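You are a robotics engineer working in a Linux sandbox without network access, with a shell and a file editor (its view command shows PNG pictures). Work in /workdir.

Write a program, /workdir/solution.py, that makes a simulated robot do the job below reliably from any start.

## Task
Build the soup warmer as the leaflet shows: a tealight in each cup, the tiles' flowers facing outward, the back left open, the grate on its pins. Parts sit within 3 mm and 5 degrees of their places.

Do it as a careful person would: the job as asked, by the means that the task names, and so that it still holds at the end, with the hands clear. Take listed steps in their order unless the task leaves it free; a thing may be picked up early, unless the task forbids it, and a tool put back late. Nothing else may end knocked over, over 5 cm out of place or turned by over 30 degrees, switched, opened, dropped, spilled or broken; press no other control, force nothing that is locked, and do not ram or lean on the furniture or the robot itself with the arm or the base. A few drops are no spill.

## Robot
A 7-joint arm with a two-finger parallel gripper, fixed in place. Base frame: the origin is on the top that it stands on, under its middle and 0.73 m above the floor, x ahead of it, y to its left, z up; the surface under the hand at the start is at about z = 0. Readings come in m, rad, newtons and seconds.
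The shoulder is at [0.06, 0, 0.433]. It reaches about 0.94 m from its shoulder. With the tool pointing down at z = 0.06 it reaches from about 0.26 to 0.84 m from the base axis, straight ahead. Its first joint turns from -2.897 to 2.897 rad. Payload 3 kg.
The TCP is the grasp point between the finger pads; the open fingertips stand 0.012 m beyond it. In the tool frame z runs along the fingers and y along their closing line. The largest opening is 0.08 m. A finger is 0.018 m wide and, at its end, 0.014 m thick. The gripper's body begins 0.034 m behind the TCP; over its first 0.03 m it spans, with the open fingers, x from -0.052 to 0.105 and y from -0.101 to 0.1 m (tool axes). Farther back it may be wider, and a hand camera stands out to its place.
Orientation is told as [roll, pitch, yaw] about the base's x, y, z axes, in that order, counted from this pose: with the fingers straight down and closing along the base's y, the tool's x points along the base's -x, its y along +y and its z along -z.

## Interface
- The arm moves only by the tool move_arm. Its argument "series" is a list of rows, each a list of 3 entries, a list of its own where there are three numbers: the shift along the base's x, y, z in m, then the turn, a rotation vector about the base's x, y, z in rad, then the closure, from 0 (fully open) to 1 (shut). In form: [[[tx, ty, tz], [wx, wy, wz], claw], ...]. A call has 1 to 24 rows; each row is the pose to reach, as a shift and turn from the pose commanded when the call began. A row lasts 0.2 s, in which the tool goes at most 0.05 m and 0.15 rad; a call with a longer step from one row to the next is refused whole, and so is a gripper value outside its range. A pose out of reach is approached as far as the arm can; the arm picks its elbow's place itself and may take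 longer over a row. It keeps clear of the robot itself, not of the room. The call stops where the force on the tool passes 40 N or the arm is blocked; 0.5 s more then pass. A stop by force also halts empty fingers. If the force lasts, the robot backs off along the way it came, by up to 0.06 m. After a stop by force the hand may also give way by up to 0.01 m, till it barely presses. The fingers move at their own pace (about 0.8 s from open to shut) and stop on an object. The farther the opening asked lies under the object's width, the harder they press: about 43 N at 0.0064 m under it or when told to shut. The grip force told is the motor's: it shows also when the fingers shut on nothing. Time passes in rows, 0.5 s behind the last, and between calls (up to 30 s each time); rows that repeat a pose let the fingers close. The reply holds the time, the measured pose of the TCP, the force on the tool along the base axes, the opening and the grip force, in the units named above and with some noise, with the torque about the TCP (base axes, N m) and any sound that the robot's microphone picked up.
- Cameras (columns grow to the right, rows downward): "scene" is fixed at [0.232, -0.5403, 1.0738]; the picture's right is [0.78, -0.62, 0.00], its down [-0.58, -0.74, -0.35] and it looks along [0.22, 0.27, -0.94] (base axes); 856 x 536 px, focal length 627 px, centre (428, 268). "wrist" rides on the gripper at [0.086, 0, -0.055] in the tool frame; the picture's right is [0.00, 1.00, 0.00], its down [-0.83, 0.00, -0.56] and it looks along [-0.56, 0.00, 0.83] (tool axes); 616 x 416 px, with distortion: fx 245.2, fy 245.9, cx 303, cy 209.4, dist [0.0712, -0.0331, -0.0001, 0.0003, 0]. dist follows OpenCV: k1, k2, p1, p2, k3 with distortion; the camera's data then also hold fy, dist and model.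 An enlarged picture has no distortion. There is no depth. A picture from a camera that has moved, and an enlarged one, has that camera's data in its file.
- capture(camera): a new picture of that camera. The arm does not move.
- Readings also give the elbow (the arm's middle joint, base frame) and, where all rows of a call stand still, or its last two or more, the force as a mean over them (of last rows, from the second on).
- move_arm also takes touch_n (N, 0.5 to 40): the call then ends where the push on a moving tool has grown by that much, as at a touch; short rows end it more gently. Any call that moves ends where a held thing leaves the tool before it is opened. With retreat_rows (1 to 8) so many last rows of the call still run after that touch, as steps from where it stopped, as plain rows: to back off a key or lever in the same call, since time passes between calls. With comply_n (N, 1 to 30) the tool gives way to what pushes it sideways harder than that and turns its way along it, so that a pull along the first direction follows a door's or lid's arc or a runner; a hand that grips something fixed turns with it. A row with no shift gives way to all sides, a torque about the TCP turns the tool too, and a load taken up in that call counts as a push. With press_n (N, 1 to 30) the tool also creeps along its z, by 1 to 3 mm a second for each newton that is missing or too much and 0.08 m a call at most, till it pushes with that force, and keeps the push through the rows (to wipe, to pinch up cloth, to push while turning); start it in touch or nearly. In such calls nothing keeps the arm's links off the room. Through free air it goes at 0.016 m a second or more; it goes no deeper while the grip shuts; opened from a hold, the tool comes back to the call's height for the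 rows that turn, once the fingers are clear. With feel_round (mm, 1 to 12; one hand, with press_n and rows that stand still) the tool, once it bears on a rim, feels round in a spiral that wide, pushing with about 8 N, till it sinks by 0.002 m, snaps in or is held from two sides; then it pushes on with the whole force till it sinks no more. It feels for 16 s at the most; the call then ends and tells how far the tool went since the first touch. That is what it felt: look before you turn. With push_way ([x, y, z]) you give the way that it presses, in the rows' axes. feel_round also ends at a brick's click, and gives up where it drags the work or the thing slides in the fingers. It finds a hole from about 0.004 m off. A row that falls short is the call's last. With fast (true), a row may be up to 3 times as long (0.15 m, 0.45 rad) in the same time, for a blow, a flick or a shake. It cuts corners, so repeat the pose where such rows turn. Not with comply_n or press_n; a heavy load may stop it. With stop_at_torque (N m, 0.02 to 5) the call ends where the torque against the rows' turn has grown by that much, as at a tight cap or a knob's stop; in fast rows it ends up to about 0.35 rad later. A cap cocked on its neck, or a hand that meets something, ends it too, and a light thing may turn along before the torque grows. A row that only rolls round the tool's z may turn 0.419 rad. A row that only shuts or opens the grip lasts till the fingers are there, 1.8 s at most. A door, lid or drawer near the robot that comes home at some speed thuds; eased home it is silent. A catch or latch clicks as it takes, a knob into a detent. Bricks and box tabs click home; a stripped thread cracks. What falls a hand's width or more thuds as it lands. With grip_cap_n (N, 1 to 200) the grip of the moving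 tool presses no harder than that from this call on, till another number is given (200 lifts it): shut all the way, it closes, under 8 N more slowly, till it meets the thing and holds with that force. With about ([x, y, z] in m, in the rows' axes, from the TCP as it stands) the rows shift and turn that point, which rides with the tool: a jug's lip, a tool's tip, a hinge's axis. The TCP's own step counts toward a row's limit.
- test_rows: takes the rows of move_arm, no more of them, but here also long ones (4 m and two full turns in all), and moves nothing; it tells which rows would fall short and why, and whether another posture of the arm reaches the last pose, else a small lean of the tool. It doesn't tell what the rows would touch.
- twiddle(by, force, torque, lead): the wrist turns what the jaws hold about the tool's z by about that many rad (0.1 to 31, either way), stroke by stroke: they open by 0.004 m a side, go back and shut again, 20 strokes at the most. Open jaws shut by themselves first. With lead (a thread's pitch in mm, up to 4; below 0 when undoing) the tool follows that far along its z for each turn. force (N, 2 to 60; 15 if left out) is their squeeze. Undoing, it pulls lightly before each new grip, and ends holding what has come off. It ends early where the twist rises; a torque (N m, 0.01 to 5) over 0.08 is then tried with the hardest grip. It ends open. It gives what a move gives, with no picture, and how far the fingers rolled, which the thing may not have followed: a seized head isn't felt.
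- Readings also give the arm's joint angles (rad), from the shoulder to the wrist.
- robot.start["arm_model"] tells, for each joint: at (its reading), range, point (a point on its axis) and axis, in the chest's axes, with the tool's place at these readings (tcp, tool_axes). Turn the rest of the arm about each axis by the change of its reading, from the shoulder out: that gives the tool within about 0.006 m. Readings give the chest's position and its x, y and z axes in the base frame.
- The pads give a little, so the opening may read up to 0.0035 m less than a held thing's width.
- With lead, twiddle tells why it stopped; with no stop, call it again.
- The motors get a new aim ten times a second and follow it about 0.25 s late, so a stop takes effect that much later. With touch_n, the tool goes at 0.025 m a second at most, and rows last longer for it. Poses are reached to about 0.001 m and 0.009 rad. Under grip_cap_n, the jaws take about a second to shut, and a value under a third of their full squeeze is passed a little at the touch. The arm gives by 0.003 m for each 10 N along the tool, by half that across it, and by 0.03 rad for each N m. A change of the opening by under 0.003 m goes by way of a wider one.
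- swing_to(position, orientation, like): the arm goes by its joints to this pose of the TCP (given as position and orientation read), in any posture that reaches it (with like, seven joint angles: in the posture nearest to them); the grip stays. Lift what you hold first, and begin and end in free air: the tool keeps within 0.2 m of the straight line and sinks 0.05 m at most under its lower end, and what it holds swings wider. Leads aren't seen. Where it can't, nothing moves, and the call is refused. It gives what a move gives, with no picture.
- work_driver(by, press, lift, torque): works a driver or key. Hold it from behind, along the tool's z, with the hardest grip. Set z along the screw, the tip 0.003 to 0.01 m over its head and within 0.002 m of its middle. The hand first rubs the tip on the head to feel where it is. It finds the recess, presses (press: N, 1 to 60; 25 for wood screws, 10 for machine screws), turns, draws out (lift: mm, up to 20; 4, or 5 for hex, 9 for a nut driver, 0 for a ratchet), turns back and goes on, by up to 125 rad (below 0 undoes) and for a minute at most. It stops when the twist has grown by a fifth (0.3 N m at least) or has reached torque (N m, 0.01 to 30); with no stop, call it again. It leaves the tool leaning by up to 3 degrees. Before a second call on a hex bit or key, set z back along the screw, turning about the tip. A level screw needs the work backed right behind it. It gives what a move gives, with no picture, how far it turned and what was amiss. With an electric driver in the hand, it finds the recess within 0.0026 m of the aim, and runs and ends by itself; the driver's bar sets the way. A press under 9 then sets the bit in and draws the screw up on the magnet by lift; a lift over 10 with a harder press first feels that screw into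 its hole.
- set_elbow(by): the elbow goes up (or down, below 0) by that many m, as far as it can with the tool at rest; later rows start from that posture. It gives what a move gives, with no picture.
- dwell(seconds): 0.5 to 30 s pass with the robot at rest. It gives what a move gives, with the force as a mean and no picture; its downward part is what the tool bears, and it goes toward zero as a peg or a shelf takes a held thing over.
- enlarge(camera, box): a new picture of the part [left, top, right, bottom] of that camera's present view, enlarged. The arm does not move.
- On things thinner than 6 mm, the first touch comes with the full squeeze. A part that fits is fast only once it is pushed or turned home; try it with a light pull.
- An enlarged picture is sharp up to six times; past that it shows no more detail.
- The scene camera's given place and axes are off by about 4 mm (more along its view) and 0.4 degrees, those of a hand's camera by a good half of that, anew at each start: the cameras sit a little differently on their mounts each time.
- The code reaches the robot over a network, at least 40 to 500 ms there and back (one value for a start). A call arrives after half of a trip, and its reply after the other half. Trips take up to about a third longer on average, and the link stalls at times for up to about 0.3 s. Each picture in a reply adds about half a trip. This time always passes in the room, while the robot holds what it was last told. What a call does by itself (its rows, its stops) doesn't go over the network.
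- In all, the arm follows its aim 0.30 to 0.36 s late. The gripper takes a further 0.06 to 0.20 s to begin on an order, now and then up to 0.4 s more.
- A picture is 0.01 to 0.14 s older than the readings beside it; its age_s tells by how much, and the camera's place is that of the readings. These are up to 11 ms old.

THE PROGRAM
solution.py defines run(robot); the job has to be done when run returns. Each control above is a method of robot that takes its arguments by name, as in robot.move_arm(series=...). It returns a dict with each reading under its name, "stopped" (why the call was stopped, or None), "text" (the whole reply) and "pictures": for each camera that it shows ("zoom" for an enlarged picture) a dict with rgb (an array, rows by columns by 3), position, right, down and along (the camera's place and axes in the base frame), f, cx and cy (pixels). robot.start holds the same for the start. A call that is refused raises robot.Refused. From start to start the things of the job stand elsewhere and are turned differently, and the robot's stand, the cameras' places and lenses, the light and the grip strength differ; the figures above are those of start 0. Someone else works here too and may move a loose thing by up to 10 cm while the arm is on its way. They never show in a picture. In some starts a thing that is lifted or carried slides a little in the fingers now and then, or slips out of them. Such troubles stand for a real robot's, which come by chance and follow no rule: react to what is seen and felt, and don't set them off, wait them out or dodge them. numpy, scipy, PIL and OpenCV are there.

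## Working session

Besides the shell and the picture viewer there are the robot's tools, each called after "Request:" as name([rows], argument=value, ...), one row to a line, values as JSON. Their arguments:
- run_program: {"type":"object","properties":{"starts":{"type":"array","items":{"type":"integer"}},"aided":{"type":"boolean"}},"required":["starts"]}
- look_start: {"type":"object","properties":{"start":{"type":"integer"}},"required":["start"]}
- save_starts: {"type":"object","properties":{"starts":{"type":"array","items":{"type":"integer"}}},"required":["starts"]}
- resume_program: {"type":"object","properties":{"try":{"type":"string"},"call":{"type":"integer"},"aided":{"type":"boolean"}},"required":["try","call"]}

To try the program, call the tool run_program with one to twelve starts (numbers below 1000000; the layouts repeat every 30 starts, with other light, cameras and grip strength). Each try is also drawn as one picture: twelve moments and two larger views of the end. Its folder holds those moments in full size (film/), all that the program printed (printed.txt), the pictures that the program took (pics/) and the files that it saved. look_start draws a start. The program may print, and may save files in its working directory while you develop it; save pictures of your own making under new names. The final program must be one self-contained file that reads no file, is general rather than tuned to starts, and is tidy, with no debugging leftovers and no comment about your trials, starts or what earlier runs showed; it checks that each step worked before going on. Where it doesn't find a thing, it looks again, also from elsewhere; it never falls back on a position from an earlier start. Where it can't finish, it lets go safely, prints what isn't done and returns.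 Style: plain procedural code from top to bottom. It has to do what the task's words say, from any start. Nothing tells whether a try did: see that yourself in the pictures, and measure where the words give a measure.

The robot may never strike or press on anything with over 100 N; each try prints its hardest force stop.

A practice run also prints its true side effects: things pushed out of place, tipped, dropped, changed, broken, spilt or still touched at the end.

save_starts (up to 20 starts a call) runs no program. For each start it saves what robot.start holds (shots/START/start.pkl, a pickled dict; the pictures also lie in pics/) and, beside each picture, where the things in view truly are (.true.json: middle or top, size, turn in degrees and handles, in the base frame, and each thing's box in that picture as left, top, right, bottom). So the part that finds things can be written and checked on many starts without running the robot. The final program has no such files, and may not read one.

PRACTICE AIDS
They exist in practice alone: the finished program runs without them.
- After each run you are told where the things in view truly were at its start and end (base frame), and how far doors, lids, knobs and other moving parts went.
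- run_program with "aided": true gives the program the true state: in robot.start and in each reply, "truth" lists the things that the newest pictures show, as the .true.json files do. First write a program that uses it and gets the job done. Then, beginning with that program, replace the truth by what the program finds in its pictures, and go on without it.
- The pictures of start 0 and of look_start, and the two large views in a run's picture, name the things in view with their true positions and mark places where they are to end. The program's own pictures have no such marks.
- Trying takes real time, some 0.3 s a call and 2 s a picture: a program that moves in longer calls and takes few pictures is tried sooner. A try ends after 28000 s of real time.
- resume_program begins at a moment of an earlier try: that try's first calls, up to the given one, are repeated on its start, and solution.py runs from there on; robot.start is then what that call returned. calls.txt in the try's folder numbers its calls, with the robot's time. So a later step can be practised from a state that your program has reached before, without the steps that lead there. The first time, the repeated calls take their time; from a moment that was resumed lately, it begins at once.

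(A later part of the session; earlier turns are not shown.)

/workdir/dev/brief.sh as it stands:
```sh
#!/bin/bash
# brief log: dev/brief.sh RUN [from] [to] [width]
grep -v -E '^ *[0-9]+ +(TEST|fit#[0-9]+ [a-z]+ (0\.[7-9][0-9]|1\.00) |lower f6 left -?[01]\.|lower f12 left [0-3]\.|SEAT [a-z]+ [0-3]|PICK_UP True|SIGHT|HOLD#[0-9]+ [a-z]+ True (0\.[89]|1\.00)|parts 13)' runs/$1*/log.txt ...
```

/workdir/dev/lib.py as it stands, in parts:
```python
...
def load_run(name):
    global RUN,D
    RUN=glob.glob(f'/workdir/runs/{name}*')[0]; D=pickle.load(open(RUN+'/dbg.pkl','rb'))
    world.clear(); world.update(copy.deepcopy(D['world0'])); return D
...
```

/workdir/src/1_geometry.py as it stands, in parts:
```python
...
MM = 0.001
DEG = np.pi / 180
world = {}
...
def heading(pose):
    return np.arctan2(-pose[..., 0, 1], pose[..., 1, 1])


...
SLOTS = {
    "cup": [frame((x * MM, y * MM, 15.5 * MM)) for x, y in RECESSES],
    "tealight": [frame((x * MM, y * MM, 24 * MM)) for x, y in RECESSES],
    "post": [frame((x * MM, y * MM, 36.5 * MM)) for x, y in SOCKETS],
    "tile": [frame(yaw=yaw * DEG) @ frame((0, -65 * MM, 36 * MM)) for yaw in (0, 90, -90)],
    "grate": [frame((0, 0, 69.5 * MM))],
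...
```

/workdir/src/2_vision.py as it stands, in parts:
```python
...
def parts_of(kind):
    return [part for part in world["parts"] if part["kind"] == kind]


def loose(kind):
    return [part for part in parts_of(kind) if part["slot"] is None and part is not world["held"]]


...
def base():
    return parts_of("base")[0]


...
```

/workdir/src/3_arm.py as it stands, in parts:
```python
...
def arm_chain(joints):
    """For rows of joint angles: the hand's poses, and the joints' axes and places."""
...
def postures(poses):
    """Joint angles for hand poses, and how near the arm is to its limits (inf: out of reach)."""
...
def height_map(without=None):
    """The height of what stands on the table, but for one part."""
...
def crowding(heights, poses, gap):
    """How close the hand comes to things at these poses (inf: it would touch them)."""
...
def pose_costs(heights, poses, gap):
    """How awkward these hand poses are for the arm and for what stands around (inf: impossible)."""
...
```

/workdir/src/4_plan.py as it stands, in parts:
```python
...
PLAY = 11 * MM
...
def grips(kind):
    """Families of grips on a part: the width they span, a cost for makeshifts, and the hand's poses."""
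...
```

```bash
cd /workdir && dev/brief.sh 012_start49 0 9999 220 | head -90; cat runs/012_start49/printed.txt | head; ls runs/012_start49; cat dev/lib.py
```

```text
 0 SURVEY
 23 LOOK_AROUND [710. 124.]
 27 DISCOVER cup [25, 27] ['(714.4 121.8 7.5 y0.0 t0.1)E(0.4 0.8 -1.5 y0 t0)', '(568.0 130.6 5.8 y0.0 t0.1)E(-1.0 0.6 -3.2 y0 t0)'] doubts []
 27 LOOK_AROUND [651.37 447.71]
 31 fit#27 tile 0.49 [2.69 -2.64 -0.67 | 0.2 0.1 1.0] E(-0.9 2.2 -1.2 y3 t0)
 31 fit#28 tile 0.50 [0.45 0.03 0.65 | 0.1 -0.0 0.5] E(-0.5 -0.5 0.6 y0 t0)
 31 DISCOVER tile [29, 31] [] doubts [[0.65, 0.35], [0.69, 0.44], [0.66, 0.44], [0.63, 0.44]]
 31 LOOK_AROUND [651.2 400.09]
 35 DISCOVER tile [33, 35] ['(654.9 350.8 33.5 y0.6 t0.1)E(-0.1 -0.2 0.5 y1 t0)'] doubts []
 35 mount [-1.76 0.74 -1.52 | 0.1 0.3 -0.5]
 35 CHOOSE cup cost 0.0 part (714.4 121.8 7.5 y0.0 t0.1) hand (714.4 121.8 17.0 y45.0 t0.1) -> (407.4 300.4 35.9 y75.6 t0.0) 
 52 CHOOSE cup cost 0.0 part (568.0 130.6 5.8 y0.0 t0.1) hand (568.0 130.6 15.3 y-60.0 t0.1) -> (351.7 299.3 36.0 y-29.4 t0.0) 
 69 CHOOSE tealight cost 0.0 part (568.3 298.0 14.6 y0.0 t0.2) hand (568.3 298.0 25.6 y90.0 t0.2) -> (351.5 299.9 49.5 y105.6 t0.0) 
 71 fit#48 tealight 0.67 [1.52 -2.23 0.50 | 0.1 0.0 -0.0] E(-0.2 0.8 -0.9 y0 t0)
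 83 MOVE {'touch_n': 12} z47.3 F [-1.0, -1.8, 6.8] gap 0.0366 
 85 CHOOSE tealight cost 0.2 part (677.1 293.8 14.7 y-0.0 t0.2) hand (677.5 293.2 26.6 y-60.0 t5.9) -> (408.6 300.3 50.3 y-29.4 t6.0) 
 99 MOVE {'touch_n': 12} z48.0 F [-2.0, -0.8, 7.9] gap 0.0362 
101 CHOOSE post cost 3.8 part (301.1 152.0 9.3 y-13.5 t90.0) hand (317.0 148.1 18.3 y166.5 t26.0) -> (454.2 235.3 63.8 y0.6 t64.0) 
105 fit#60 post 0.51 [-0.08 -0.12 -4.54 | -0.2 0.0 0.0] E(9.6 -2.1 -0.6 y1 t90)
105 fit#61 post 0.30 [0.09 -0.29 0.25 | -0.4 0.0 0.0] E(1.4 -22.6 -0.1 y-36 t90)
105 fit#62 post 0.26 [0.18 0.93 0.46 | 7.8 -0.0 0.0] E(-0.3 -22.4 -0.2 y-34 t90)
105 fit#63 post 0.25 [0.00 0.14 -2.72 | -0.1 0.0 -0.0] E(-0.2 -24.5 0.0 y-36 t90)
105 LOSE post (301.1 152.0 9.3 y-13.5 t90.0)
105 PICK_UP False gap 31.5
105 LOOK_AROUND [301.08 151.98]
105 LOOK_FROM failed
105 LOOK_FROM failed
105 SURVEY
107 REFUSED swing_to {'position': [-0.008060628407926124, 0.29205428926345856, 0.42], 'orientation': [0.0, 0.30000000000000004, 3.0], 'like': [1.861407819662662, -0.7032124199806213, 0.08511317323347867, 2.72944434107135
107 TRAVEL failed (-8.1 292.1 420.0 y171.9 t17.2) (317.0 148.5 107.1 y166.6 t25.8)
120 LOOK_AROUND [336. 126.]
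120 LOOK_FROM failed
120 LOOK_FROM failed
120 LOOK_AROUND [306. 126.]
120 LOOK_FROM failed
120 LOOK_FROM failed
120 LOOK_AROUND [334. 156.]
120 LOOK_FROM failed
120 LOOK_FROM failed
120 CHOOSE post cost 2.7 part (283.9 156.0 9.5 y-13.3 t90.0) hand (302.1 151.7 16.9 y-13.3 t42.0) -> (445.3 227.8 66.1 y90.6 t48.0) 
123 DISCOVER post [123] ['(337.2 126.9 36.4 y78.7 t0.3)E(0.2 -0.1 -0.6 y-1 t0)'] doubts []
124 MOVE {} z57.4 F [-0.7, -0.1, 2.3] gap 0.0315 mean force: [3.6, -1.03, 34.51] / stops so far: 1, the hardest at 40 N / stopped in row 4: the force on the tool passed its limit at 40 N (the readings are from after the 
124 PICK_UP False gap 31.5
124 CHOOSE post cost 10.0 part (286.3 155.2 9.5 y-13.1 t90.0) hand (298.0 152.4 19.5 y166.9 t0.1) -> (548.8 38.2 20.0 y40.3 t0.0) SPOT
132 SET_DOWN
137 MOVE {'touch_n': 4} z20.3 F [0.0, -0.4, 0.3] gap 0.0192 stops so far: 1, the hardest at 40 N / stopped in row 19: touch
137 lower f4 left 13.1 off [0. 0.7] 0.1
138 CHOOSE post cost 7.7 part (558.4 46.4 10.0 y-140.0 t90.1) hand (546.5 36.5 19.4 y40.0 t20.1) -> (454.7 235.3 62.9 y0.6 t70.0) 
154 MOVE {'touch_n': 12} z63.0 F [-1.7, -4.2, 7.1] gap 0.0194 stops so far: 1, the hardest at 40 N
156 CHOOSE post cost 0.4 part (839.6 228.7 36.1 y33.5 t0.0) hand (838.5 228.0 57.0 y33.5 t12.0) -> (313.8 363.8 68.3 y90.4 t12.0) 
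172 MOVE {'touch_n': 12} z68.0 F [0.7, 0.5, 0.7] gap 0.0198 stops so far: 1, the hardest at 40 N / stopped in row 10: touch
174 CHOOSE post cost 0.5 part (337.2 126.9 36.4 y78.7 t0.3) hand (338.4 126.7 57.2 y168.7 t11.9) -> (446.2 366.3 68.3 y-179.4 t12.0) 
188 MOVE {'touch_n': 12} z67.6 F [-2.1, -1.9, 5.5] gap 0.0194 stops so far: 1, the hardest at 40 N
190 CHOOSE post cost 1.2 part (822.7 319.7 37.1 y70.3 t0.1) hand (820.2 320.6 57.5 y160.3 t26.1) -> (315.9 237.2 67.9 y90.5 t26.0) 
192 fit#97 post 0.50 [-2.63 1.21 0.05 | -0.2 0.1 0.8] E(-5.3 0.7 0.1 y-1 t0)
206 CHOOSE tile cost 0.2 part (654.1 443.0 30.1 y0.6 t0.7) hand (654.1 442.8 46.1 y-179.4 t0.7) -> (379.5 235.7 63.0 y-179.4 t0.0) 
220 MOVE {'touch_n': 12} z63.7 F [0.4, 0.0, 11.4] gap 0.0038 stops so far: 1, the hardest at 40 N
220 lower f12 left 4.0 off [ 0.56 -0.15] 0.1
222 CHOOSE tile cost 0.2 part (654.9 350.8 33.5 y0.6 t0.1) hand (654.9 350.9 49.5 y0.6 t0.1) -> (444.1 301.4 62.9 y90.6 t0.0) 
236 MOVE {'touch_n': 12} z63.6 F [-1.0, -0.8, 0.6] gap 0.0033 stops so far: 1, the hardest at 40 N / stopped in row 12: touch
236 lower f12 left 4.3 off [0.47 0.15] 0.5
237 MOVE {'press_n': 12, 'feel_round': 3, 'push_way': [0, 0, -1]} z63.5 F [-1.4, 1.0, 10.3] gap 0.0033 mean force: [-1.18, -0.64, 7.12] / the tool went since the first touch: [-0.0008, -0.0033, -0.0002] / stops so far: 1
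237 INSERT False gap 3.3
245 MOVE {'touch_n': 12} z63.5 F [-1.1, -3.1, 8.4] gap 0.0033 stops so far: 1, the hardest at 40 N
245 lower f12 left 4.7 off [-0.34 0.15] 0.6
246 MOVE {'press_n': 12, 'feel_round': 3, 'push_way': [0, 0, -1]} z63.0 F [0.2, -0.2, 2.7] gap 0.0033 mean force: [-0.26, -1.05, 7.49] / the tool went since the first touch: [-0.0008, -0.0043, -0.0002] / stops so far: 1,
246 INSERT False gap 3.3
254 MOVE {'touch_n': 12} z63.2 F [0.3, 0.3, -0.1] gap 0.0033 stops so far: 1, the hardest at 40 N / stopped in row 12: touch
254 lower f12 left 4.4 off [0.35 0.04] 0.4
255 MOVE {'press_n': 12, 'feel_round': 3, 'push_way': [0, 0, -1]} z63.1 F [-7.9, 0.4, 5.0] gap 0.0033 mean force: [-0.65, -0.25, 7.43] / the tool went since the first touch: [0.0031, -0.0021, 0.0] / stops so far: 1, the 
255 INSERT False gap 3.3
263 MOVE {'touch_n': 12} z63.0 F [-2.3, -8.2, 12.0] gap 0.0033 stops so far: 1, the hardest at 40 N
263 lower f12 left 4.2 off [ 0.74 -2.23] 0.4
264 MOVE {'press_n': 12, 'feel_round': 3, 'push_way': [0, 0, -1]} z62.9 F [-1.3, -15.0, 12.0] gap 0.0033 mean force: [0.27, -1.09, 7.2] / the tool went since the first touch: [-0.0034, 0.0001, -0.0001] / stops so far: 1,
264 INSERT False gap 3.3
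272 MOVE {'touch_n': 12} z62.8 F [0.6, 0.2, 1.2] gap 0.0033 stops so far: 1, the hardest at 40 N / stopped in row 11: touch
272 lower f12 left 4.0 off [ 0.41 -0.15] 0.5
274 CHOOSE tile cost 0.1 part (654.6 397.0 33.2 y0.6 t0.2) hand (654.6 396.9 49.2 y-179.4 t0.2) -> (315.9 298.2 63.0 y89.6 t0.0) 
276 fit#129 tile 0.48 [0.25 -1.75 0.00 | 0.0 -0.0 0.1] E(-0.2 -3.7 0.2 y1 t0)
276 LOSE tile (654.6 397.0 33.2 y0.6 t0.2)
276 PICK_UP False gap 14.5
276 LOOK_AROUND [654.55 397. ]
280 DISCOVER tile [278, 280] ['(654.8 399.6 31.9 y0.8 t0.1)E(-0.2 0.6 -1.1 y1 t0)'] doubts []
280 CHOOSE tile cost 0.1 part (654.8 399.6 31.9 y0.8 t0.1) hand (654.8 399.7 47.9 y-179.2 t0.1) -> (315.9 298.2 63.0 y89.6 t0.0) 
294 MOVE {'touch_n': 12} z62.7 F [-1.0, -0.8, 0.5] gap 0.0036 stops so far: 1, the hardest at 40 N / stopped in row 12: touch
296 CHOOSE grate cost 0.0 part (112.8 359.0 20.6 y0.4 t0.4) hand (112.9 359.0 27.6 y90.4 t0.4) -> (381.0 299.4 87.5 y89.5 t0.0) 
307 HOLD#140 grate False 0.64 [0. 0. 0.] [ 0. -0. -0.] E(-0.3 0.0 -0.6 y-0 t0)
307 SET_DOWN
310 HOLD#141 grate True 0.67 [-0.45 -0.1 0.04] [-0.28 -0.04 0.52] E(-0.5 0.6 -0.7 y1 t0)
311 MOVE {'touch_n': 4} z12.3 F [-0.8, 0.6, -1.9] gap 0.0075 stops so far: 1, the hardest at 40 N / stopped in row 18: touch
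Not done: 1 of 1 grates are not in place.
calls.txt
dbg.pkl
film
film.png
log.txt
pics
printed.txt
solution.py
import pickle,glob,sys,time,json,os
for f in sorted(glob.glob('/workdir/src/*.py')): exec(compile(open(f).read(),f,'exec'))
np.set_printoptions(precision=1,suppress=True,linewidth=200)
def load_survey(n):
    d=glob.glob(f'/workdir/runs/00[78]_start{n}')[0]
    D=pickle.load(open(d+'/D.pkl','rb'))
    T=list({tuple(x['centre']):x for _,_,t in D for x in t}.values())
    world.clear(); world.update(mount=np.eye(4),gap=0.08,held=None,hold=None,parts=[],lost=[],tall=np.zeros(MAP_POINTS.shape[:2],np.float32))
    views=[]; st=pickle.load(open(f'/workdir/shots/{n}/start.pkl','rb')); note(st); learn_arm(st); learn_lens(st['pictures']['wrist'])
    for c,(p,R),_ in D:
        H=np.eye(4); H[:3,:3]=R@np.diag([-1,1,-1]); H[:3,3]=p; world['hand']=H; views.append(make_view(c)); views[-1]['rgb']=rgb_of(views[-1])
    return views,T
def rgb_of(v): return (np.clip(cv2.cvtColor(v['lab'],cv2.COLOR_Lab2RGB),0,1)*255).astype(np.uint8)
COL=dict(wood=(90,70,40),blue=(0,0,255),slate=(0,200,200),white=(255,255,255),black=(0,120,0),copper=(255,80,0),gold=(255,255,0),pink=(255,0,255))
def classes(v):
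    im=np.zeros(v['lab'].shape,np.uint8)
    for k,c in COL.items(): im[shows(v,k)]=c
    return im
def save(ims,cols,name='/workdir/v/a.png',scale=1):
    ims=[cv2.resize(i,None,fx=scale,fy=scale,interpolation=cv2.INTER_AREA if scale<1 else cv2.INTER_CUBIC) for i in ims]
    h=max(i.shape[0] for i in ims); w=max(i.shape[1] for i in ims)
    M=np.zeros((-(-len(ims)//cols)*h,cols*w,3),np.uint8)
    for k,i in enumerate(ims): M[k//cols*h:k//cols*h+i.shape[0],k%cols*w:k%cols*w+i.shape[1]]=i
    cv2.imwrite(name,M[...,::-1])
def truth_pose(t):
    return frame(t['centre'],yaw=t['yaw']*DEG)
def draw_part(im,part,pose,v,col=(0,255,0),sc=1):
    pts,tan,o=visible_edges(part,pose,v)
    if len(pts):
        for u,oo in zip(project(v,apply(pose,pts)),o):
            cv2.circle(im,tuple(np.round((u+.5)*sc*16-8).astype(int)),10,col if oo else (255,0,255),-1,cv2.LINE_AA,4)
def crop(v,part,poses,r=0.06,size=300):
    c=project(v,poses[0][:3,3]); h=r*pixels_per_metre(v,poses[0][:3,3]); sc=size/(2*h)
    M=np.array([[sc,0,size/2-sc*c[0]],[0,sc,size/2-sc*c[1]]]); im=cv2.warpAffine(rgb_of(v),M,(size,size),flags=cv2.INTER_CUBIC)
    for pose,col in zip(poses,[(0,255,0),(255,0,0),(0,0,255)]):
        pts,tan,o=visible_edges(part,pose,v)
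        if len(pts):
            for u,oo in zip(project(v,apply(pose,pts)),o):
                cv2.circle(im,tuple(np.round(((u-c)*sc+size/2)*16).astype(int)),16 if oo else 6,col,-1,cv2.LINE_AA,4)
    return im
import copy
def load_run(name):
    global RUN,D
    RUN=glob.glob(f'/workdir/runs/{name}*')[0]; D=pickle.load(open(RUN+'/dbg.pkl','rb'))
    world.clear(); world.update(copy.deepcopy(D['world0'])); return D
def get_view(n,tall=False):
    f=sorted([g for g in glob.glob(f'{RUN}/pics/*.png') if '/000_' not in g],key=lambda g:int(g.split('/')[-1].split('_')[0]))[sorted(D['pics']).index(n)]; meta=D['pics'][n]
    world['gap']=meta['gap']; keep=world['held']
    world['held']=meta['held'] and dict(kind=meta['held'][0],pose=meta['held'][1])
    v=make_view(dict(meta,rgb=cv2.imread(f)[...,::-1].copy())); world['held']=keep; v['n']=n
    return cover_tall_things(v) if tall else v
def get_fit(k):
    F=D['fits'][k]; world['mount']=F['mount']; world['parts']=[dict(kind=a,pose=b,slot=None) for a,b in F['others']]
    return dict(kind=F['kind'],pose=F['pose'],slot=None),[get_view(n) for n in F['views']],F
def overlay(v,part,poses):
    im=rgb_of(v).copy()
    for p,c in zip(poses,[(0,255,0),(255,0,0),(0,0,255)]): draw_part(im,part,p,v,c)
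    return im
def truth_of(n,kind,near):
    ts=[t for t in D['tr'][n] or [] if kind in t['name']]
    return min(ts,key=lambda t:np.linalg.norm(t['centre']-near[:3,3])) if ts else None
```

```bash
cd /workdir && dev/brief.sh 012_start49 311 9999 260 | head -50; sed -n '118,126p' runs/012_start49/calls.txt | cut -c1-200
```

```text
311 MOVE {'touch_n': 4} z12.3 F [-0.8, 0.6, -1.9] gap 0.0075 stops so far: 1, the hardest at 40 N / stopped in row 18: touch
311 lower f4 left 16.3 off [1.6 1.3] 0.0
312 CHOOSE grate cost -5.9 part (558.2 45.7 5.0 y5.7 t0.3) hand (558.2 45.7 22.0 y-170.0 t0.0) -> (558.2 20.7 22.0 y-170.0 t0.0) SLIDE
319 MOVE {'touch_n': 3} z21.5 F [-0.8, -0.4, -0.2] gap 0.0001 stops so far: 1, the hardest at 40 N / stopped in row 10: touch
319 lower f3 left 12.2 off [-0.83 -0.17] 0.3
320 MOVE {'press_n': 5, 'push_way': [0, 0, -1]} z21.0 F [0.2, 2.9, 5.0] gap 0.0001 mean force: [0.9, 2.32, 4.38] / stops so far: 1, the hardest at 40 N
322 CHOOSE grate cost -5.6 part (558.5 24.1 4.1 y6.6 t0.1) hand (558.5 24.1 20.8 y140.0 t0.0) -> (558.5 49.1 20.8 y140.0 t0.0) SLIDE
329 MOVE {'touch_n': 3} z21.3 F [0.2, -0.1, 0.6] gap 0.0001 stops so far: 1, the hardest at 40 N / stopped in row 9: touch
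329 lower f3 left 12.3 off [1.09 0.45] 0.2
330 MOVE {'press_n': 5, 'push_way': [0, 0, -1]} z21.2 F [-0.7, 0.4, 0.0] gap 0.0014 stops so far: 2, the hardest at 40 N / stopped in row 3: the force on the tool passed its limit at 40 N (the readings are from after the stop)
332 CHOOSE grate cost -5.5 part (560.1 26.2 4.2 y6.6 t0.2) hand (560.1 26.2 21.0 y180.0 t0.0) -> (542.4 43.9 21.0 y180.0 t0.0) SLIDE
339 MOVE {'touch_n': 3} z21.3 F [-0.5, 1.0, 1.5] gap 0.0 stops so far: 2, the hardest at 40 N / stopped in row 9: touch
339 lower f3 left 12.2 off [0.29 0.94] 0.1
340 MOVE {'press_n': 5, 'push_way': [0, 0, -1]} z21.1 F [1.0, -1.7, 4.3] gap 0.0 mean force: [1.86, -1.55, 4.26] / stops so far: 2, the hardest at 40 N
342 CHOOSE grate cost -5.9 part (544.6 41.4 4.0 y7.7 t0.1) hand (544.6 41.4 20.7 y30.0 t0.0) -> (562.2 23.7 20.7 y30.0 t0.0) SLIDE
349 MOVE {'touch_n': 3} z21.4 F [0.2, 0.4, 1.4] gap 0.0 stops so far: 2, the hardest at 40 N / stopped in row 10: touch
349 lower f3 left 12.4 off [2.28 0.27] 0.3
350 MOVE {'press_n': 5, 'push_way': [0, 0, -1]} z21.2 F [-0.8, 0.6, 3.8] gap 0.0 mean force: [-0.72, 0.92, 4.26] / stops so far: 2, the hardest at 40 N
352 CHOOSE grate cost -5.7 part (561.6 23.5 4.1 y5.7 t0.1) hand (561.6 23.5 20.8 y50.0 t0.0) -> (549.1 45.2 20.8 y50.0 t0.0) SLIDE
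358 MOVE {'touch_n': 3} z21.2 F [0.3, 0.0, 1.0] gap 0.0 stops so far: 2, the hardest at 40 N / stopped in row 9: touch
358 lower f3 left 12.2 off [-0.01 0.04] 0.1
359 MOVE {'press_n': 5, 'push_way': [0, 0, -1]} z21.3 F [1.6, -2.6, 5.8] gap 0.0 mean force: [0.62, -2.43, 5.5] / stops so far: 2, the hardest at 40 N
361 CHOOSE grate cost -5.9 part (550.6 44.9 4.0 y6.4 t0.2) hand (550.6 44.9 20.8 y180.0 t0.0) -> (557.1 20.8 20.8 y180.0 t0.0) SLIDE
368 MOVE {'touch_n': 3} z21.3 F [-0.5, 0.7, 1.5] gap 0.0 stops so far: 2, the hardest at 40 N / stopped in row 9: touch
368 lower f3 left 12.4 off [ 1.14 -0.61] 0.3
369 MOVE {'press_n': 5, 'push_way': [0, 0, -1]} z21.1 F [-0.9, 1.9, 4.6] gap 0.0 mean force: [-0.35, 2.45, 5.33] / stops so far: 2, the hardest at 40 N
371 CHOOSE grate cost -5.6 part (557.0 22.4 4.2 y7.0 t0.2) hand (557.0 22.4 21.0 y50.0 t0.0) -> (569.5 44.1 21.0 y50.0 t0.0) SLIDE
378 MOVE {'touch_n': 3} z21.3 F [0.1, 0.2, 0.8] gap 0.0 stops so far: 2, the hardest at 40 N / stopped in row 9: touch
378 lower f3 left 12.4 off [-1.27 0.05] 0.4
379 MOVE {'press_n': 5, 'push_way': [0, 0, -1]} z21.3 F [-2.1, -3.2, 4.9] gap 0.0 mean force: [-1.65, -2.34, 4.76] / stops so far: 2, the hardest at 40 N
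381 CHOOSE grate cost -5.7 part (570.0 41.6 3.9 y7.9 t0.2) hand (570.0 41.6 20.7 y60.0 t0.0) -> (552.4 23.9 20.7 y60.0 t0.0) SLIDE
388 MOVE {'touch_n': 3} z21.4 F [-0.2, -0.6, 0.9] gap 0.0 stops so far: 2, the hardest at 40 N / stopped in row 9: touch
388 lower f3 left 12.5 off [ 0.93 -0.34] 0.3
389 MOVE {'press_n': 5, 'push_way': [0, 0, -1]} z21.2 F [2.1, 3.0, 5.0] gap 0.0 mean force: [1.78, 1.88, 5.27] / stops so far: 2, the hardest at 40 N
391 CHOOSE grate cost -5.5 part (554.2 25.8 3.9 y8.2 t0.2) hand (554.2 25.8 20.8 y130.0 t0.0) -> (571.8 43.5 20.8 y130.0 t0.0) SLIDE
398 MOVE {'touch_n': 3} z21.5 F [-0.9, -0.3, 0.5] gap 0.0 stops so far: 2, the hardest at 40 N / stopped in row 10: touch
398 lower f3 left 12.4 off [ 0.61 -0.24] 0.2
399 MOVE {'press_n': 5, 'push_way': [0, 0, -1]} z21.4 F [-2.2, -2.0, 4.4] gap 0.0 mean force: [-1.41, -2.43, 5.07] / stops so far: 2, the hardest at 40 N
401 CHOOSE grate cost -5.8 part (570.9 42.8 4.1 y7.1 t0.2) hand (570.9 42.8 20.9 y90.0 t0.0) -> (553.2 25.1 20.9 y90.0 t0.0) SLIDE
408 MOVE {'touch_n': 3} z21.3 F [-0.7, 0.1, -0.2] gap 0.0 stops so far: 2, the hardest at 40 N / stopped in row 9: touch
408 lower f3 left 12.4 off [-0.07 0.06] 0.2
409 MOVE {'press_n': 5, 'push_way': [0, 0, -1]} z21.2 F [2.1, 1.5, 5.2] gap 0.0 mean force: [1.46, 1.04, 4.21] / stops so far: 2, the hardest at 40 N
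411 CHOOSE grate cost -5.6 part (554.1 26.1 4.0 y7.3 t0.1) hand (554.1 26.1 20.7 y130.0 t0.0) -> (571.8 43.7 20.7 y130.0 t0.0) SLIDE
418 MOVE {'touch_n': 3} z21.3 F [0.4, -0.6, 1.4] gap 0.0 stops so far: 2, the hardest at 40 N / stopped in row 9: touch
418 lower f3 left 12.4 off [-0.09 1.37] 0.3
419 MOVE {'press_n': 5, 'push_way': [0, 0, -1]} z21.4 F [-1.7, -4.0, 4.9] gap 0.0002 mean force: [-1.72, -2.11, 5.15] / stops so far: 2, the hardest at 40 N
421 CHOOSE grate cost -5.5 part (568.8 39.9 4.2 y8.5 t0.2) hand (568.8 39.9 21.0 y90.0 t0.0) -> (547.1 27.4 21.0 y90.0 t0.0) SLIDE
428 MOVE {'touch_n': 3} z21.2 F [0.4, 0.2, 1.0] gap 0.0 stops so far: 2, the hardest at 40 N / stopped in row 10: touch
428 lower f3 left 12.2 off [0.19 0.05] 0.5
429 MOVE {'press_n': 5, 'push_way': [0, 0, -1]} z21.2 F [1.1, 1.1, 5.5] gap 0.0004 mean force: [1.63, 0.63, 4.49] / stops so far: 2, the hardest at 40 N
118 227.9 s swing_to
119 228.0 s capture
120 244.2 s swing_to
121 245.7 s move_arm
122 245.8 s capture
123 247.8 s move_arm
124 257.8 s move_arm
125 262.2 s swing_to
126 263.9 s move_arm
```

View /workdir/runs/012_start49/film.png

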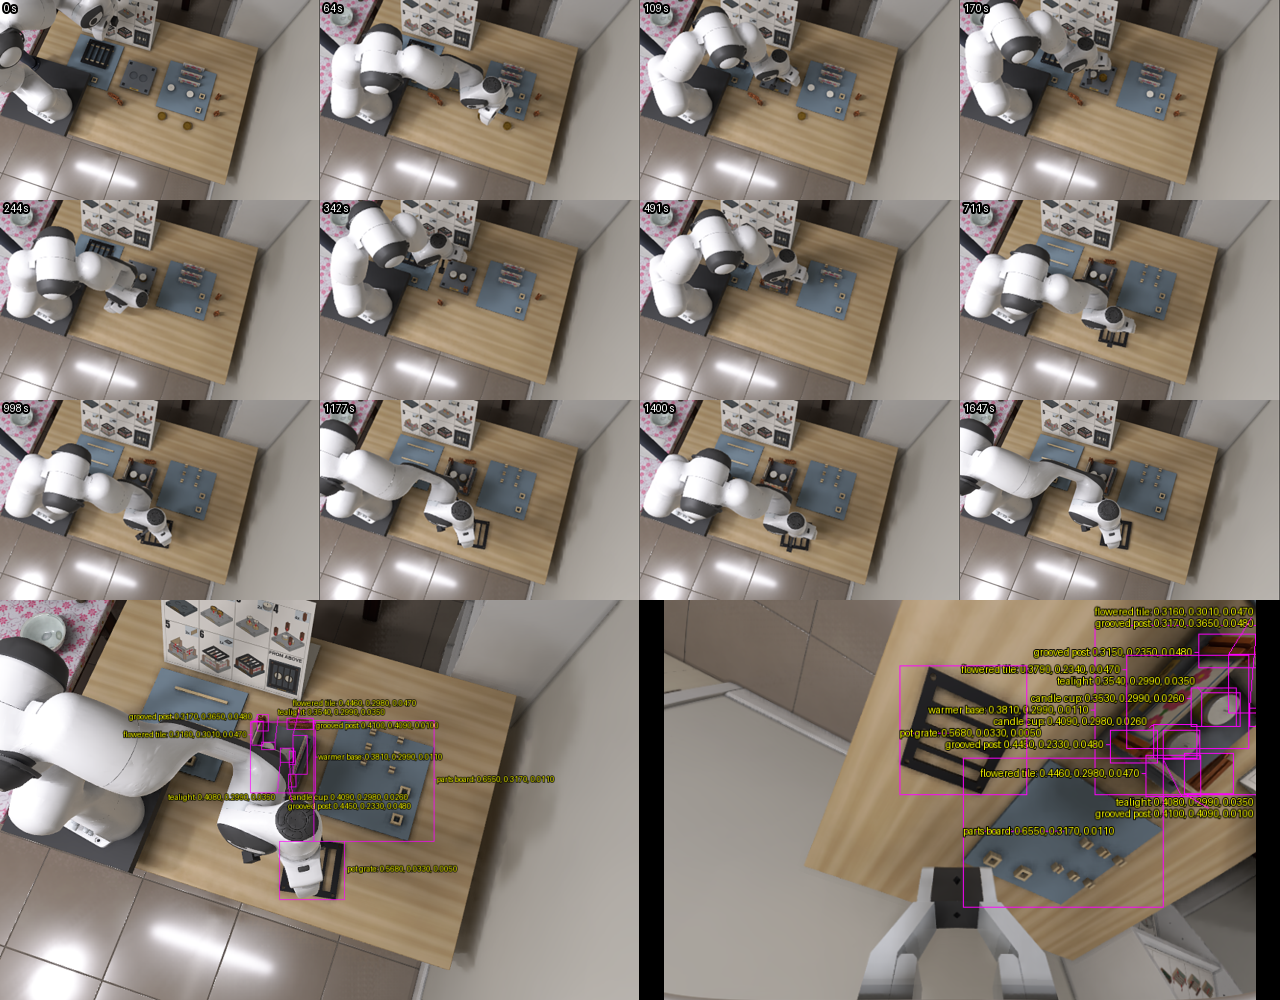

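```bash
cd /workdir && cat > /tmp/a.py <<'E'
exec(open('/workdir/dev/lib.py').read())
load_run('012_start49')
last=None
for n in sorted(D['tr']):
    ts=[(np.round(np.array(t['centre'])*1000).astype(int).tolist(),int(t['tilt'])) for t in D['tr'][n] or [] if 'post' in t['name'] and t['centre'][1]>0.34 and 0.38<t['centre'][0]<0.5]
    if 180<n<300 and ts!=last: print(n,ts); last=ts
for n,k,r in D['moves']:
    if n in(122,124,330) or 246<=n<=274: print(n,len(k.get('series',[])),{a:b for a,b in k.items() if a not in('series','like')},np.array(r['position'])*1000,r['force'],np.round(r['joint angles'],2).tolist())
E
python3 /tmp/a.py | cut -c1-230; sed -n '/^12[2-4] /p' runs/012_start49/log.txt | cut -c1-250
```

```text
184 [([447, 365, 99], 1)]
187 [([444, 367, 63], 1)]
190 [([445, 365, 48], 0)]
240 [([445, 364, 48], 0)]
249 [([446, 363, 48], 0)]
258 [([454, 368, 53], 16)]
267 [([410, 409, 10], 90)]
122 4 {} [301.6 151.5 100. ] [0.1, 0.4, 0.1] [0.15, 0.44, 0.2, 2.6, 0.43, 0.79, 0.18]
124 4 {} [303.6 152.8  57.4] [-0.7, -0.1, 2.3] [0.17, 0.6, 0.19, 2.52, 0.42, 0.72, 0.17]
246 12 {'press_n': 12, 'feel_round': 3, 'push_way': [0, 0, -1]} [444.1 295.6  63. ] [0.2, -0.2, 2.7] [0.72, 0.64, -0.06, 2.34, -0.1, 0.17, -0.79]
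247 9 {} [443.6 295.4 154.9] [-0.2, -0.1, -1.4] [0.71, 0.37, -0.05, 2.43, -0.1, 0.35, -0.8]
248 0 {'position': [0.44491579875512466, 0.2996967785945301, 0.1547517974606434], 'orientation': [-0.00042306626726784646, 0.021253461328092582, 1.5638443680919996]} [444.7 299.6 154.6] [-0.2, -0.4, -0.7] [0.66, 0.38, 0.0, 2.41, -
251 9 {'touch_n': 6} [445.7 298.7 127. ] [-0.4, 0.3, -0.3] [0.69, 0.46, -0.03, 2.38, -0.08, 0.33, -0.81]
253 24 {'touch_n': 12} [444.9 298.4  82.1] [-0.3, 0.4, -1.4] [0.7, 0.59, -0.04, 2.34, -0.1, 0.25, -0.79]
254 12 {'touch_n': 12} [445.4 298.3  63.2] [0.3, 0.3, -0.1] [0.68, 0.65, -0.03, 2.32, -0.1, 0.21, -0.79]
255 12 {'press_n': 12, 'feel_round': 3, 'push_way': [0, 0, -1]} [448.4 296.2  63.1] [-7.9, 0.4, 5.0] [0.63, 0.65, 0.01, 2.29, -0.1, 0.26, -0.8]
256 9 {} [451.5 295.2 153.1] [0.0, -0.2, -0.6] [0.61, 0.4, 0.03, 2.38, -0.09, 0.42, -0.8]
257 0 {'position': [0.44505733623071775, 0.2982748032112647, 0.15452757744371368], 'orientation': [-0.0007776608590789325, 0.05286523658144149, 1.5541899930379732]} [444.7 297.9 154.6] [-0.1, -0.2, -0.1] [0.7, 0.38, -0.03, 2.4, -0
260 9 {'touch_n': 6} [446.  297.7 126.6] [-0.6, 0.4, -0.2] [0.69, 0.46, -0.03, 2.38, -0.09, 0.34, -0.81]
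262 24 {'touch_n': 12} [445.2 297.3  81.2] [-0.3, -2.2, 2.4] [0.7, 0.59, -0.04, 2.33, -0.1, 0.26, -0.78]
263 11 {'touch_n': 12} [445.9 295.3  63. ] [-2.3, -8.2, 12.0] [0.69, 0.64, -0.03, 2.32, -0.11, 0.21, -0.79]
264 12 {'press_n': 12, 'feel_round': 3, 'push_way': [0, 0, -1]} [442.2 295.4  62.9] [-1.3, -15.0, 12.0] [0.74, 0.64, -0.08, 2.34, -0.16, 0.17, -0.74]
265 9 {} [441.3 301.4 152.3] [-1.1, -0.9, -0.2] [0.73, 0.38, -0.05, 2.42, -0.16, 0.34, -0.75]
266 0 {'position': [0.4452035114671222, 0.2975901975039186, 0.15458814957324124], 'orientation': [-0.0011638636914679257, 0.06018452937130814, 1.551411739069349]} [445.1 297.6 154.8] [-0.5, 1.0, -0.8] [0.72, 0.38, -0.05, 2.4, -0.0
269 9 {'touch_n': 6} [446.2 298.1 126.5] [-0.1, 0.0, -0.9] [0.71, 0.46, -0.05, 2.37, -0.08, 0.35, -0.81]
271 24 {'touch_n': 12} [445.9 297.8  80.6] [-0.3, 0.5, -0.7] [0.71, 0.6, -0.05, 2.33, -0.09, 0.25, -0.8]
272 11 {'touch_n': 12} [446.2 297.5  62.8] [0.6, 0.2, 1.2] [0.69, 0.65, -0.03, 2.31, -0.09, 0.23, -0.8]
273 10 {} [445.2 297.2 130.8] [0.0, 0.2, 0.6] [0.68, 0.45, -0.02, 2.38, -0.09, 0.35, -0.81]
330 9 {'press_n': 5, 'push_way': [0, 0, -1]} [560.6  28.2  21.2] [-0.7, 0.4, 0.0] [0.03, 0.78, 0.01, 2.22, -0.07, 0.14, -2.33]
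123   DISCOVER post [123] ['(337.2 126.9 36.4 y78.7 t0.3)E(0.2 -0.1 -0.6 y-1 t0)'] doubts []
123    fit#75 post 0.98 [-0.09 -0.26 2.58 | -0.2 0.0 0.0] E(-0.7 0.2 -0.5 y1 t90)
124   MOVE {} z57.4 F [-0.7, -0.1, 2.3] T [-0.06, -0.08, 0.02] gap 0.0315 mean force: [3.6, -1.03, 34.51] / stops so far: 1, the hardest at 40 N / stopped in row 4: the force on the tool passed its limit at 40 N (the readings are from after the stop)
124  SIGHT False gap 31.5
124 PICK_UP False gap 31.5
124 CHOOSE post cost 10.0 part (286.3 155.2 9.5 y-13.1 t90.0) hand (298.0 152.4 19.5 y166.9 t0.1) -> (548.8 38.2 20.0 y40.3 t0.0) SPOT t247 [0.17 0.6  0.19 2.52 0.42 0.72 0.17]
```

```bash
cd /workdir && cat > /tmp/a.py <<'E'
exec(open('/workdir/dev/lib.py').read())
load_run('012_start40')
S=[s for s in D['states'] if s[0]=='choose' and s[2]=='tile']
print([s[1] for s in S][:6])
s=S[2]; world['parts']=s[4]; world['hand']=s[3]
part=loose('tile')[0]; print(part['pose'][:3,3]*1000, heading(part['pose'])/DEG, 'base',base()['pose'][:3,3]*1000,heading(base()['pose'])/DEG)
for slot,seat in enumerate(base()['pose']@np.array(SLOTS['tile'])):
    holds=grips('tile')[0][2]
    hands=seat@np.array(holds)
    H=height_map(part)
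    cr=crowding(H,hands,4*MM+PLAY); j,st=postures(hands); pc=pose_costs(H,hands,4*MM+PLAY)
    wrist=arm_chain(j)[2][:,5]-world['arm']['points'][0]
    print(slot,seat[:3,3]*1000,[p['slot'] for p in parts_of('tile')])
    print(' crowd',cr,'\n strain',st,'\n cost',pc,'\n q4',np.round(j[:,3],2).tolist(),'\n q7',np.round(j[:,6],2).tolist(),'\n wd',np.round(np.linalg.norm(wrist,axis=1)*1000))
print(world['arm']['range'])
E
python3 /tmp/a.py | cut -c1-230; grep -m3 -h REFUSED runs/012_start54/log.txt runs/012_start49/log.txt | cut -c1-520
```

```text
[200, 214, 230, 246, 258, 276]
[ 787.5 -167.8   31. ] -44.962256392336734 base [ 337.8 -172.5   11. ] -46.35366319903134
0 [ 290.8 -217.4   47. ] [None, None, 1]
 crowd [0.  0.  0.  0.  0.  0.  0.  0.  0.  0.  2.8 2.8 0.1 0.1 inf inf 0.1 0.1] 
 strain [0.6 0.6 0.4 1.4 1.4 0.4 0.2 inf inf 0.2 0.  inf inf 0.  0.  inf inf 0. ] 
 cost [0.6 0.6 0.4 inf inf 0.4 0.3 inf inf 0.3 3.  inf inf 0.4 inf inf inf 0.6] 
 q4 [2.83, 2.83, 2.78, 2.86, 2.86, 2.78, 2.73, 2.88, 2.88, 2.73, 2.65, 2.91, 2.91, 2.65, 2.57, 2.95, 2.95, 2.57] 
 q7 [0.05, -3.09, 0.05, -3.08, 0.06, -3.1, 0.04, -3.07, 0.07, -3.1, 0.03, -3.06, 0.09, -3.11, 0.02, -3.02, 0.12, -3.12] 
 wd [281. 281. 296. 270. 270. 296. 313. 264. 264. 313. 336. 255. 255. 336. 362. 240. 241. 362.]
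1 [ 382.7 -219.5   47. ] [None, None, 1]
 crowd [2.8 2.8 2.8 2.8 2.8 2.8 2.8 2.8 2.8 2.8 2.8 2.8 2.8 2.8 inf inf 2.8 2.8] 
 strain [0.  0.1 0.  0.  0.  0.7 0.  0.  0.  1.4 0.  0.  0.  inf 0.  0.  0.  inf] 
 cost [2.8 2.9 2.8 2.8 2.8 3.5 2.8 2.9 2.9 4.2 3.  3.  3.  inf inf inf 3.2 inf] 
 q4 [2.63, 2.63, 2.62, 2.64, 2.64, 2.62, 2.6, 2.64, 2.64, 2.6, 2.56, 2.63, 2.63, 2.57, 2.52, 2.62, 2.62, 2.53] 
 q7 [-1.36, 1.78, -1.23, 1.66, -1.49, 1.92, -1.08, 1.53, -1.61, 2.01, -0.91, 1.36, -1.79, 2.08, -0.74, 1.17, -1.97, 2.08] 
 wd [343. 344. 348. 341. 341. 348. 354. 340. 340. 353. 364. 342. 342. 362. 377. 346. 346. 373.]
2 [ 292.9 -125.5   47. ] [None, None, 1]
 crowd [0.  0.  0.  0.  0.  0.  0.  0.  0.  0.  2.8 2.8 0.1 0.1 inf inf 0.1 0.1] 
 strain [2.4 1.9 2.2 1.5 2.7 2.2 2.3 1.2 2.9 2.3 2.1 0.9 inf 2.1 1.7 0.6 inf 1.8] 
 cost [inf inf inf inf inf inf inf inf inf inf inf inf inf inf inf inf inf inf] 
 q4 [2.95, 2.95, 2.96, 2.94, 2.94, 2.96, 2.96, 2.92, 2.92, 2.96, 2.96, 2.89, 2.88, 2.96, 2.94, 2.84, 2.84, 2.95] 
 q7 [1.89, -1.26, 1.73, -1.11, 2.0, -1.42, 1.57, -0.95, 2.06, -1.58, 1.34, -0.76, 2.08, -1.81, 1.06, -0.53, 2.08, -2.08] 
 wd [240. 240. 238. 244. 245. 238. 237. 251. 251. 237. 238. 262. 262. 238. 243. 278. 277. 242.]
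[[-2.9  2.9]
 [-1.7  1.7]
 [-2.9  2.9]
 [ 0.1  3. ]
 [-2.9  2.9]
 [-0.6  3.1]
 [-3.6  2.1]]
138    REFUSED swing_to {'position': [-0.2634556449058041, 0.4156048688474785, 0.186398466375427], 'orientation': [-0.0008054071044059086, -0.3496957429430525, 1.6047649386827723], 'like': [2.7967608982458083, 0.412348511591 it found no way there; nothing moved
139    REFUSED swing_to {'position': [-0.2389499874567541, 0.38571720285109445, 0.10542602943021132], 'orientation': [-0.0007684196698684032, -0.17516287147823473, 1.6046229078902203], 'like': [2.4794197951629786, 0.54129658 it found no way there; nothing moved
140    REFUSED swing_to {'position': [-0.2389499874567541, 0.38571720285109445, 0.10542602943021132], 'orientation': [-0.0007684196698684032, -0.17516287147823473, 1.6046229078902203], 'like': [2.4794197951629786, 0.54129658 it found no way there; nothing moved
107   REFUSED swing_to {'position': [-0.008060628407926124, 0.29205428926345856, 0.42], 'orientation': [0.0, 0.30000000000000004, 3.0], 'like': [1.861407819662662, -0.7032124199806213, 0.08511317323347867, 2.729444341071357 it found no way there; nothing moved
```

```bash
cd /workdir && dev/brief.sh 012_start40 200 330 200 | head -40; for r in 31 38 43; do echo == $r; dev/brief.sh 012_start$r 0 9999 170 | grep -v -E 'CHOOSE.* cost [0-2]\.[0-9] ' | head -24; done
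```

```text
200 CHOOSE tile cost 0.2 part (724.3 -231.2 32.5 y-47.6 t0.2) hand (724.3 -231.2 48.5 y-47.6 t0.2) -> (383.7 -218.9 63.0 y43.6 t0.0) 
202 fit#98 tile 0.37 [0.31 0.51 -0.02 | -0.0 0.0 -1.0] E(1.9 0.9 -0.5 y-3 t0)
202 LOSE tile (724.3 -231.2 32.5 y-47.6 t0.2)
202 PICK_UP False gap 30.6
202 LOOK_AROUND [ 724.28 -231.19]
206 fit#99 tile 0.67 [-0.28 -0.13 0.51 | 0.0 0.0 0.3] E(-0.8 0.0 -0.9 y1 t0)
206 DISCOVER tile [204, 206] [] doubts [[0.73, -0.24], [0.7, -0.21], [0.74, -0.26]]
206 LOOK_AROUND [ 788.52 -167.08]
210 fit#107 tile 0.69 [0.39 -0.22 0.23 | 0.3 -0.0 -0.0] E(-0.7 -0.4 -0.6 y1 t0)
210 DISCOVER tile [208, 210] [] doubts [[0.72, -0.23], [0.7, -0.21], [0.74, -0.25]]
210 LOOK_AROUND [ 755.79 -199.46]
214 DISCOVER tile [212, 214] ['(723.1 -231.1 32.1 y-44.0 t0.5)E(0.1 0.9 -0.9 y2 t0)'] doubts [[0.72, -0.23]]
214 CHOOSE tile cost 0.2 part (723.1 -231.1 32.1 y-44.0 t0.5) hand (723.0 -231.2 48.1 y-44.0 t0.5) -> (383.7 -218.9 63.0 y43.6 t0.0) 
230 CHOOSE tile cost 0.5 part (755.1 -199.9 33.0 y-45.2 t0.1) hand (755.9 -200.7 48.9 y-45.2 t11.9) -> (291.6 -218.3 62.9 y-46.4 t12.0) 
244 MOVE {'touch_n': 12} z62.3 F [-0.3, 0.2, 0.1] gap 0.0036 stopped in row 11: touch
246 CHOOSE tile cost 30.0 part (787.5 -167.8 31.0 y-45.0 t0.3) hand (787.5 -167.9 47.0 y-45.0 t0.3) -> (532.0 -42.0 41.0 y-5.1 t0.0) SPOT
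252 SET_DOWN
257 MOVE {'touch_n': 4} z40.7 F [-0.3, 1.3, 0.1] gap 0.0036 stopped in row 18: touch
257 lower f4 left 16.5 off [ 0.5 -1.5] 0.0
258 CHOOSE tile cost 32.1 part (532.5 -42.4 25.6 y-4.5 t0.6) hand (533.3 -42.4 41.5 y-4.5 t6.6) -> (532.6 -42.1 41.0 y-5.1 t6.0) SPOT
266 SET_DOWN
275 MOVE {'touch_n': 4} z43.8 F [1.8, 0.1, 0.7] gap 0.0035 stopped in row 17: touch
275 lower f4 left 17.7 off [-0.5 1. ] 0.2
276 CHOOSE tile cost 34.1 part (532.4 -41.1 25.3 y-5.2 t0.3) hand (532.3 -41.1 41.3 y174.8 t0.3) -> (532.0 -42.0 41.0 y174.9 t0.0) SPOT
284 SET_DOWN
293 MOVE {'touch_n': 4} z41.3 F [-0.2, 0.0, 0.2] gap 0.0038 stopped in row 20: touch
293 lower f4 left 14.4 off [0.8 0.2] 0.2
294 CHOOSE tile cost 36.5 part (532.8 -42.8 25.5 y-4.8 t0.6) hand (533.0 -42.9 41.5 y175.2 t0.6) -> (532.0 -42.0 41.0 y-5.1 t0.0) SPOT
300 SET_DOWN
309 MOVE {'touch_n': 4} z40.7 F [-0.7, -0.4, 0.7] gap 0.0039 stopped in row 18: touch
309 lower f4 left 16.7 off [-0.1 1. ] 0.1
310 CHOOSE tile cost 38.5 part (531.1 -41.9 25.1 y174.9 t0.1) hand (531.7 -42.0 41.1 y174.9 t5.9) -> (532.6 -42.1 41.0 y174.9 t6.0) SPOT
317 SET_DOWN
322 MOVE {'touch_n': 4} z43.3 F [-0.5, 0.8, 1.0] gap 0.0036 stopped in row 18: touch
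322 lower f4 left 14.0 off [ 1.4 -1.4] 0.1
323 CHOOSE tile cost 40.8 part (532.7 -41.3 25.0 y175.2 t0.3) hand (531.4 -41.3 40.9 y175.2 t12.0) -> (530.8 -41.9 40.9 y174.9 t12.0) SPOT
== 31
 0 SURVEY
 25 mount [2.97 1.35 -1.14 | -0.2 0.1 -0.4]
 46 fit#34 cup 0.48 [-0.99 -0.63 -0.01 | -0.0 0.0 -0.0] E(2.7 -1.6 -1.1 y0 t0)
 58 MOVE {'touch_n': 12} z37.0 F [-0.6, 0.2, 0.8] gap 0.0441 stopped in row 7: touch
 74 MOVE {'touch_n': 12} z47.3 F [-2.6, 1.1, 8.6] gap 0.0365 
 90 MOVE {'touch_n': 12} z48.1 F [-2.3, 1.4, 7.4] gap 0.0364 
 92 CHOOSE post cost 6.3 part (522.4 -289.3 8.6 y171.6 t90.0) hand (507.1 -287.0 17.9 y-8.4 t20.0) -> (557.7 -42.0 62.9 y-44.7 t70.0) 
105 HOLD#56 post True 0.78 [ 0.08 -0.4 0.67] [-0.09 -0.19 0.22] E(0.3 -0.2 -0.5 y0 t1)
125 MOVE {'touch_n': 12} z77.8 F [-0.2, 0.1, 1.3] gap 0.0199 stopped in row 7: touch
125 lower f12 left 12.7 off [ 2.07 -0.92] 0.1
126 MOVE {'press_n': 12, 'feel_round': 3, 'push_way': [0, 0, -1]} z66.9 F [-0.5, 0.3, 1.0] gap 0.0199 mean force: [-1.12, 0.42, 6.83] / the tool went since the first touc
156 lower f6 left -2.8 off [-0.63 0.53] 0.2
162 fit#77 tile 0.40 [0.45 -1.15 -0.12 | 0.0 0.0 -1.6] E(2.2 0.2 0.7 y-3 t0)
162 LOSE tile (775.8 -277.7 33.9 y-47.0 t0.2)
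162 PICK_UP False gap 30.8
162 LOOK_AROUND [ 775.77 -277.67]
166 DISCOVER tile [164, 166] ['(775.1 -278.4 32.0 y-48.1 t0.3)E(2.1 0.6 -1.0 y-2 t0)'] doubts []
180 MOVE {'touch_n': 12} z64.1 F [-0.4, 1.5, 0.8] gap 0.0037 stopped in row 10: touch
180 lower f12 left 9.9 off [-0.67 0.58] 0.5
181 MOVE {'press_n': 12, 'feel_round': 3, 'push_way': [0, 0, -1]} z63.6 F [2.7, -0.9, 7.6] gap 0.0037 mean force: [-0.82, -0.55, 6.89] / the tool went since the first tou
181 INSERT False gap 3.7
189 MOVE {'touch_n': 12} z63.6 F [-1.0, -0.2, 0.2] gap 0.0037 stopped in row 9: touch
189 lower f12 left 10.6 off [-0.44 1.2 ] 0.2
190 MOVE {'press_n': 12, 'feel_round': 3, 'push_way': [0, 0, -1]} z63.9 F [1.7, -1.4, 0.2] gap 0.0037 mean force: [-1.12, 0.21, 7.11] / the tool went since the first touc
== 38
 0 SURVEY
 23 LOOK_AROUND [ 778.46 -147.9 ]
 27 DISCOVER tile [25, 27] ['(744.6 -182.1 32.5 y-44.3 t0.2)E(0.6 -0.1 -0.5 y1 t0)'] doubts [[0.71, -0.22], [0.69, -0.2], [0.73, -0.24]]
 27 LOOK_AROUND [ 744. -182.]
 31 fit#26 tile 0.68 [-0.03 0.09 -0.36 | -0.2 0.0 -0.0] E(1.1 0.2 -0.7 y0 t0)
 31 DISCOVER tile [29, 31] ['(711.9 -215.5 33.7 y-44.6 t0.3)E(0.9 -0.5 0.7 y0 t0)'] doubts [[0.71, -0.22]]
 31 mount [-1.37 1.99 -2.47 | -0.1 0.1 -0.3]
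 46 MOVE {'touch_n': 12} z36.7 F [-0.9, 0.0, 6.2] gap 0.0437 
 62 MOVE {'touch_n': 12} z36.2 F [-0.2, 3.0, 8.7] gap 0.044 
 70 fit#43 tealight 0.43 [-0.28 -0.30 0.60 | 0.0 -0.1 0.0] E(50.4 17.6 -0.3 y0 t0)
 70 fit#44 tealight 0.43 [0.22 0.20 -0.06 | 0.0 -0.1 0.0] E(50.3 17.5 -0.1 y0 t0)
 70 LOSE tealight (612.7 -194.1 15.1 y0.0 t0.2)
 70 PICK_UP False gap 49.0
 70 LOOK_AROUND [ 612.71 -194.12]
 75 DISCOVER tealight [73, 75] ['(563.2 -212.3 16.2 y-0.0 t0.1)E(1.2 -0.3 0.2 y0 t0)'] doubts []
 89 MOVE {'touch_n': 12} z47.3 F [-2.3, 1.3, 9.3] gap 0.0364 
 89 lower f12 left 4.2 off [ 0.65 -0.8 ] 0.5
107 MOVE {'touch_n': 12} z48.3 F [0.0, 0.7, 1.4] gap 0.0364 stopped in row 9: touch
123 MOVE {'touch_n': 12} z66.8 F [-1.4, 2.8, 5.6] gap 0.0198 
139 MOVE {'touch_n': 12} z66.7 F [-0.7, 1.4, 9.5] gap 0.0194 
157 CHOOSE post cost 7.8 part (192.0 99.7 46.9 y44.2 t0.4) hand (197.1 99.6 70.0 y179.2 t39.3) -> (274.7 -187.3 70.7 y94.2 t39.0) 
169 lower f6 left 2.6 off [ 2.07 -0.3 ] 0.2
169 INSERT False gap 27.5
175 MOVE {'touch_n': 12} z70.4 F [-3.1, -0.3, 8.8] gap 0.0275 
== 43
 0 SURVEY
 23 mount [-2.62 -0.92 -4.64 | 0.1 0.2 -0.6]
 74 MOVE {'touch_n': 12} z47.2 F [-2.8, -2.0, 9.7] gap 0.0367 
 76 CHOOSE tealight cost 4.8 part (808.7 299.3 15.6 y0.0 t0.1) hand (807.4 298.6 30.8 y30.0 t12.0) -> (490.3 119.1 53.6 y59.5 t12.0) 
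 96 fit#45 post 0.31 [1.19 0.95 -0.05 | -0.0 0.0 1.9] E(-1.1 5.4 -1.9 y-1 t0)
156 MOVE {'touch_n': 12} z67.3 F [-2.7, -5.0, 6.2] gap 0.0199 
160 fit#71 tile 0.23 [-0.68 -0.87 0.01 | 0.0 0.0 -0.2] E(-1.6 6.1 -1.8 y11 t0)
160 LOSE tile (753.9 358.1 31.2 y10.8 t0.2)
160 PICK_UP False gap 30.9
160 LOOK_AROUND [753.91 358.05]
164 fit#73 tile 0.55 [3.06 -0.04 -1.93 | -0.3 0.2 1.6] E(0.3 4.8 -5.0 y1 t0)
164 DISCOVER tile [162, 164] ['(755.1 351.3 32.6 y0.6 t0.2)E(0.1 0.3 -0.4 y1 t0)'] doubts []
211 MOVE {'touch_n': 12} z63.5 F [-0.9, -0.8, 7.8] gap 0.0037 
229 MOVE {'touch_n': 12} z94.8 F [-0.2, -0.3, -2.6] gap 0.0078 stopped in row 9: touch
229 lower f12 left 8.4 off [ 0.74 -1.01] 0.3
230 MOVE {'press_n': 12, 'feel_round': 3, 'push_way': [0, 0, -1]} z88.0 F [1.3, -2.0, 4.7] gap 0.008 mean force: [-0.79, 0.46, 5.04] / the tool went since the first touch
233 END cpu 87 t 498
```

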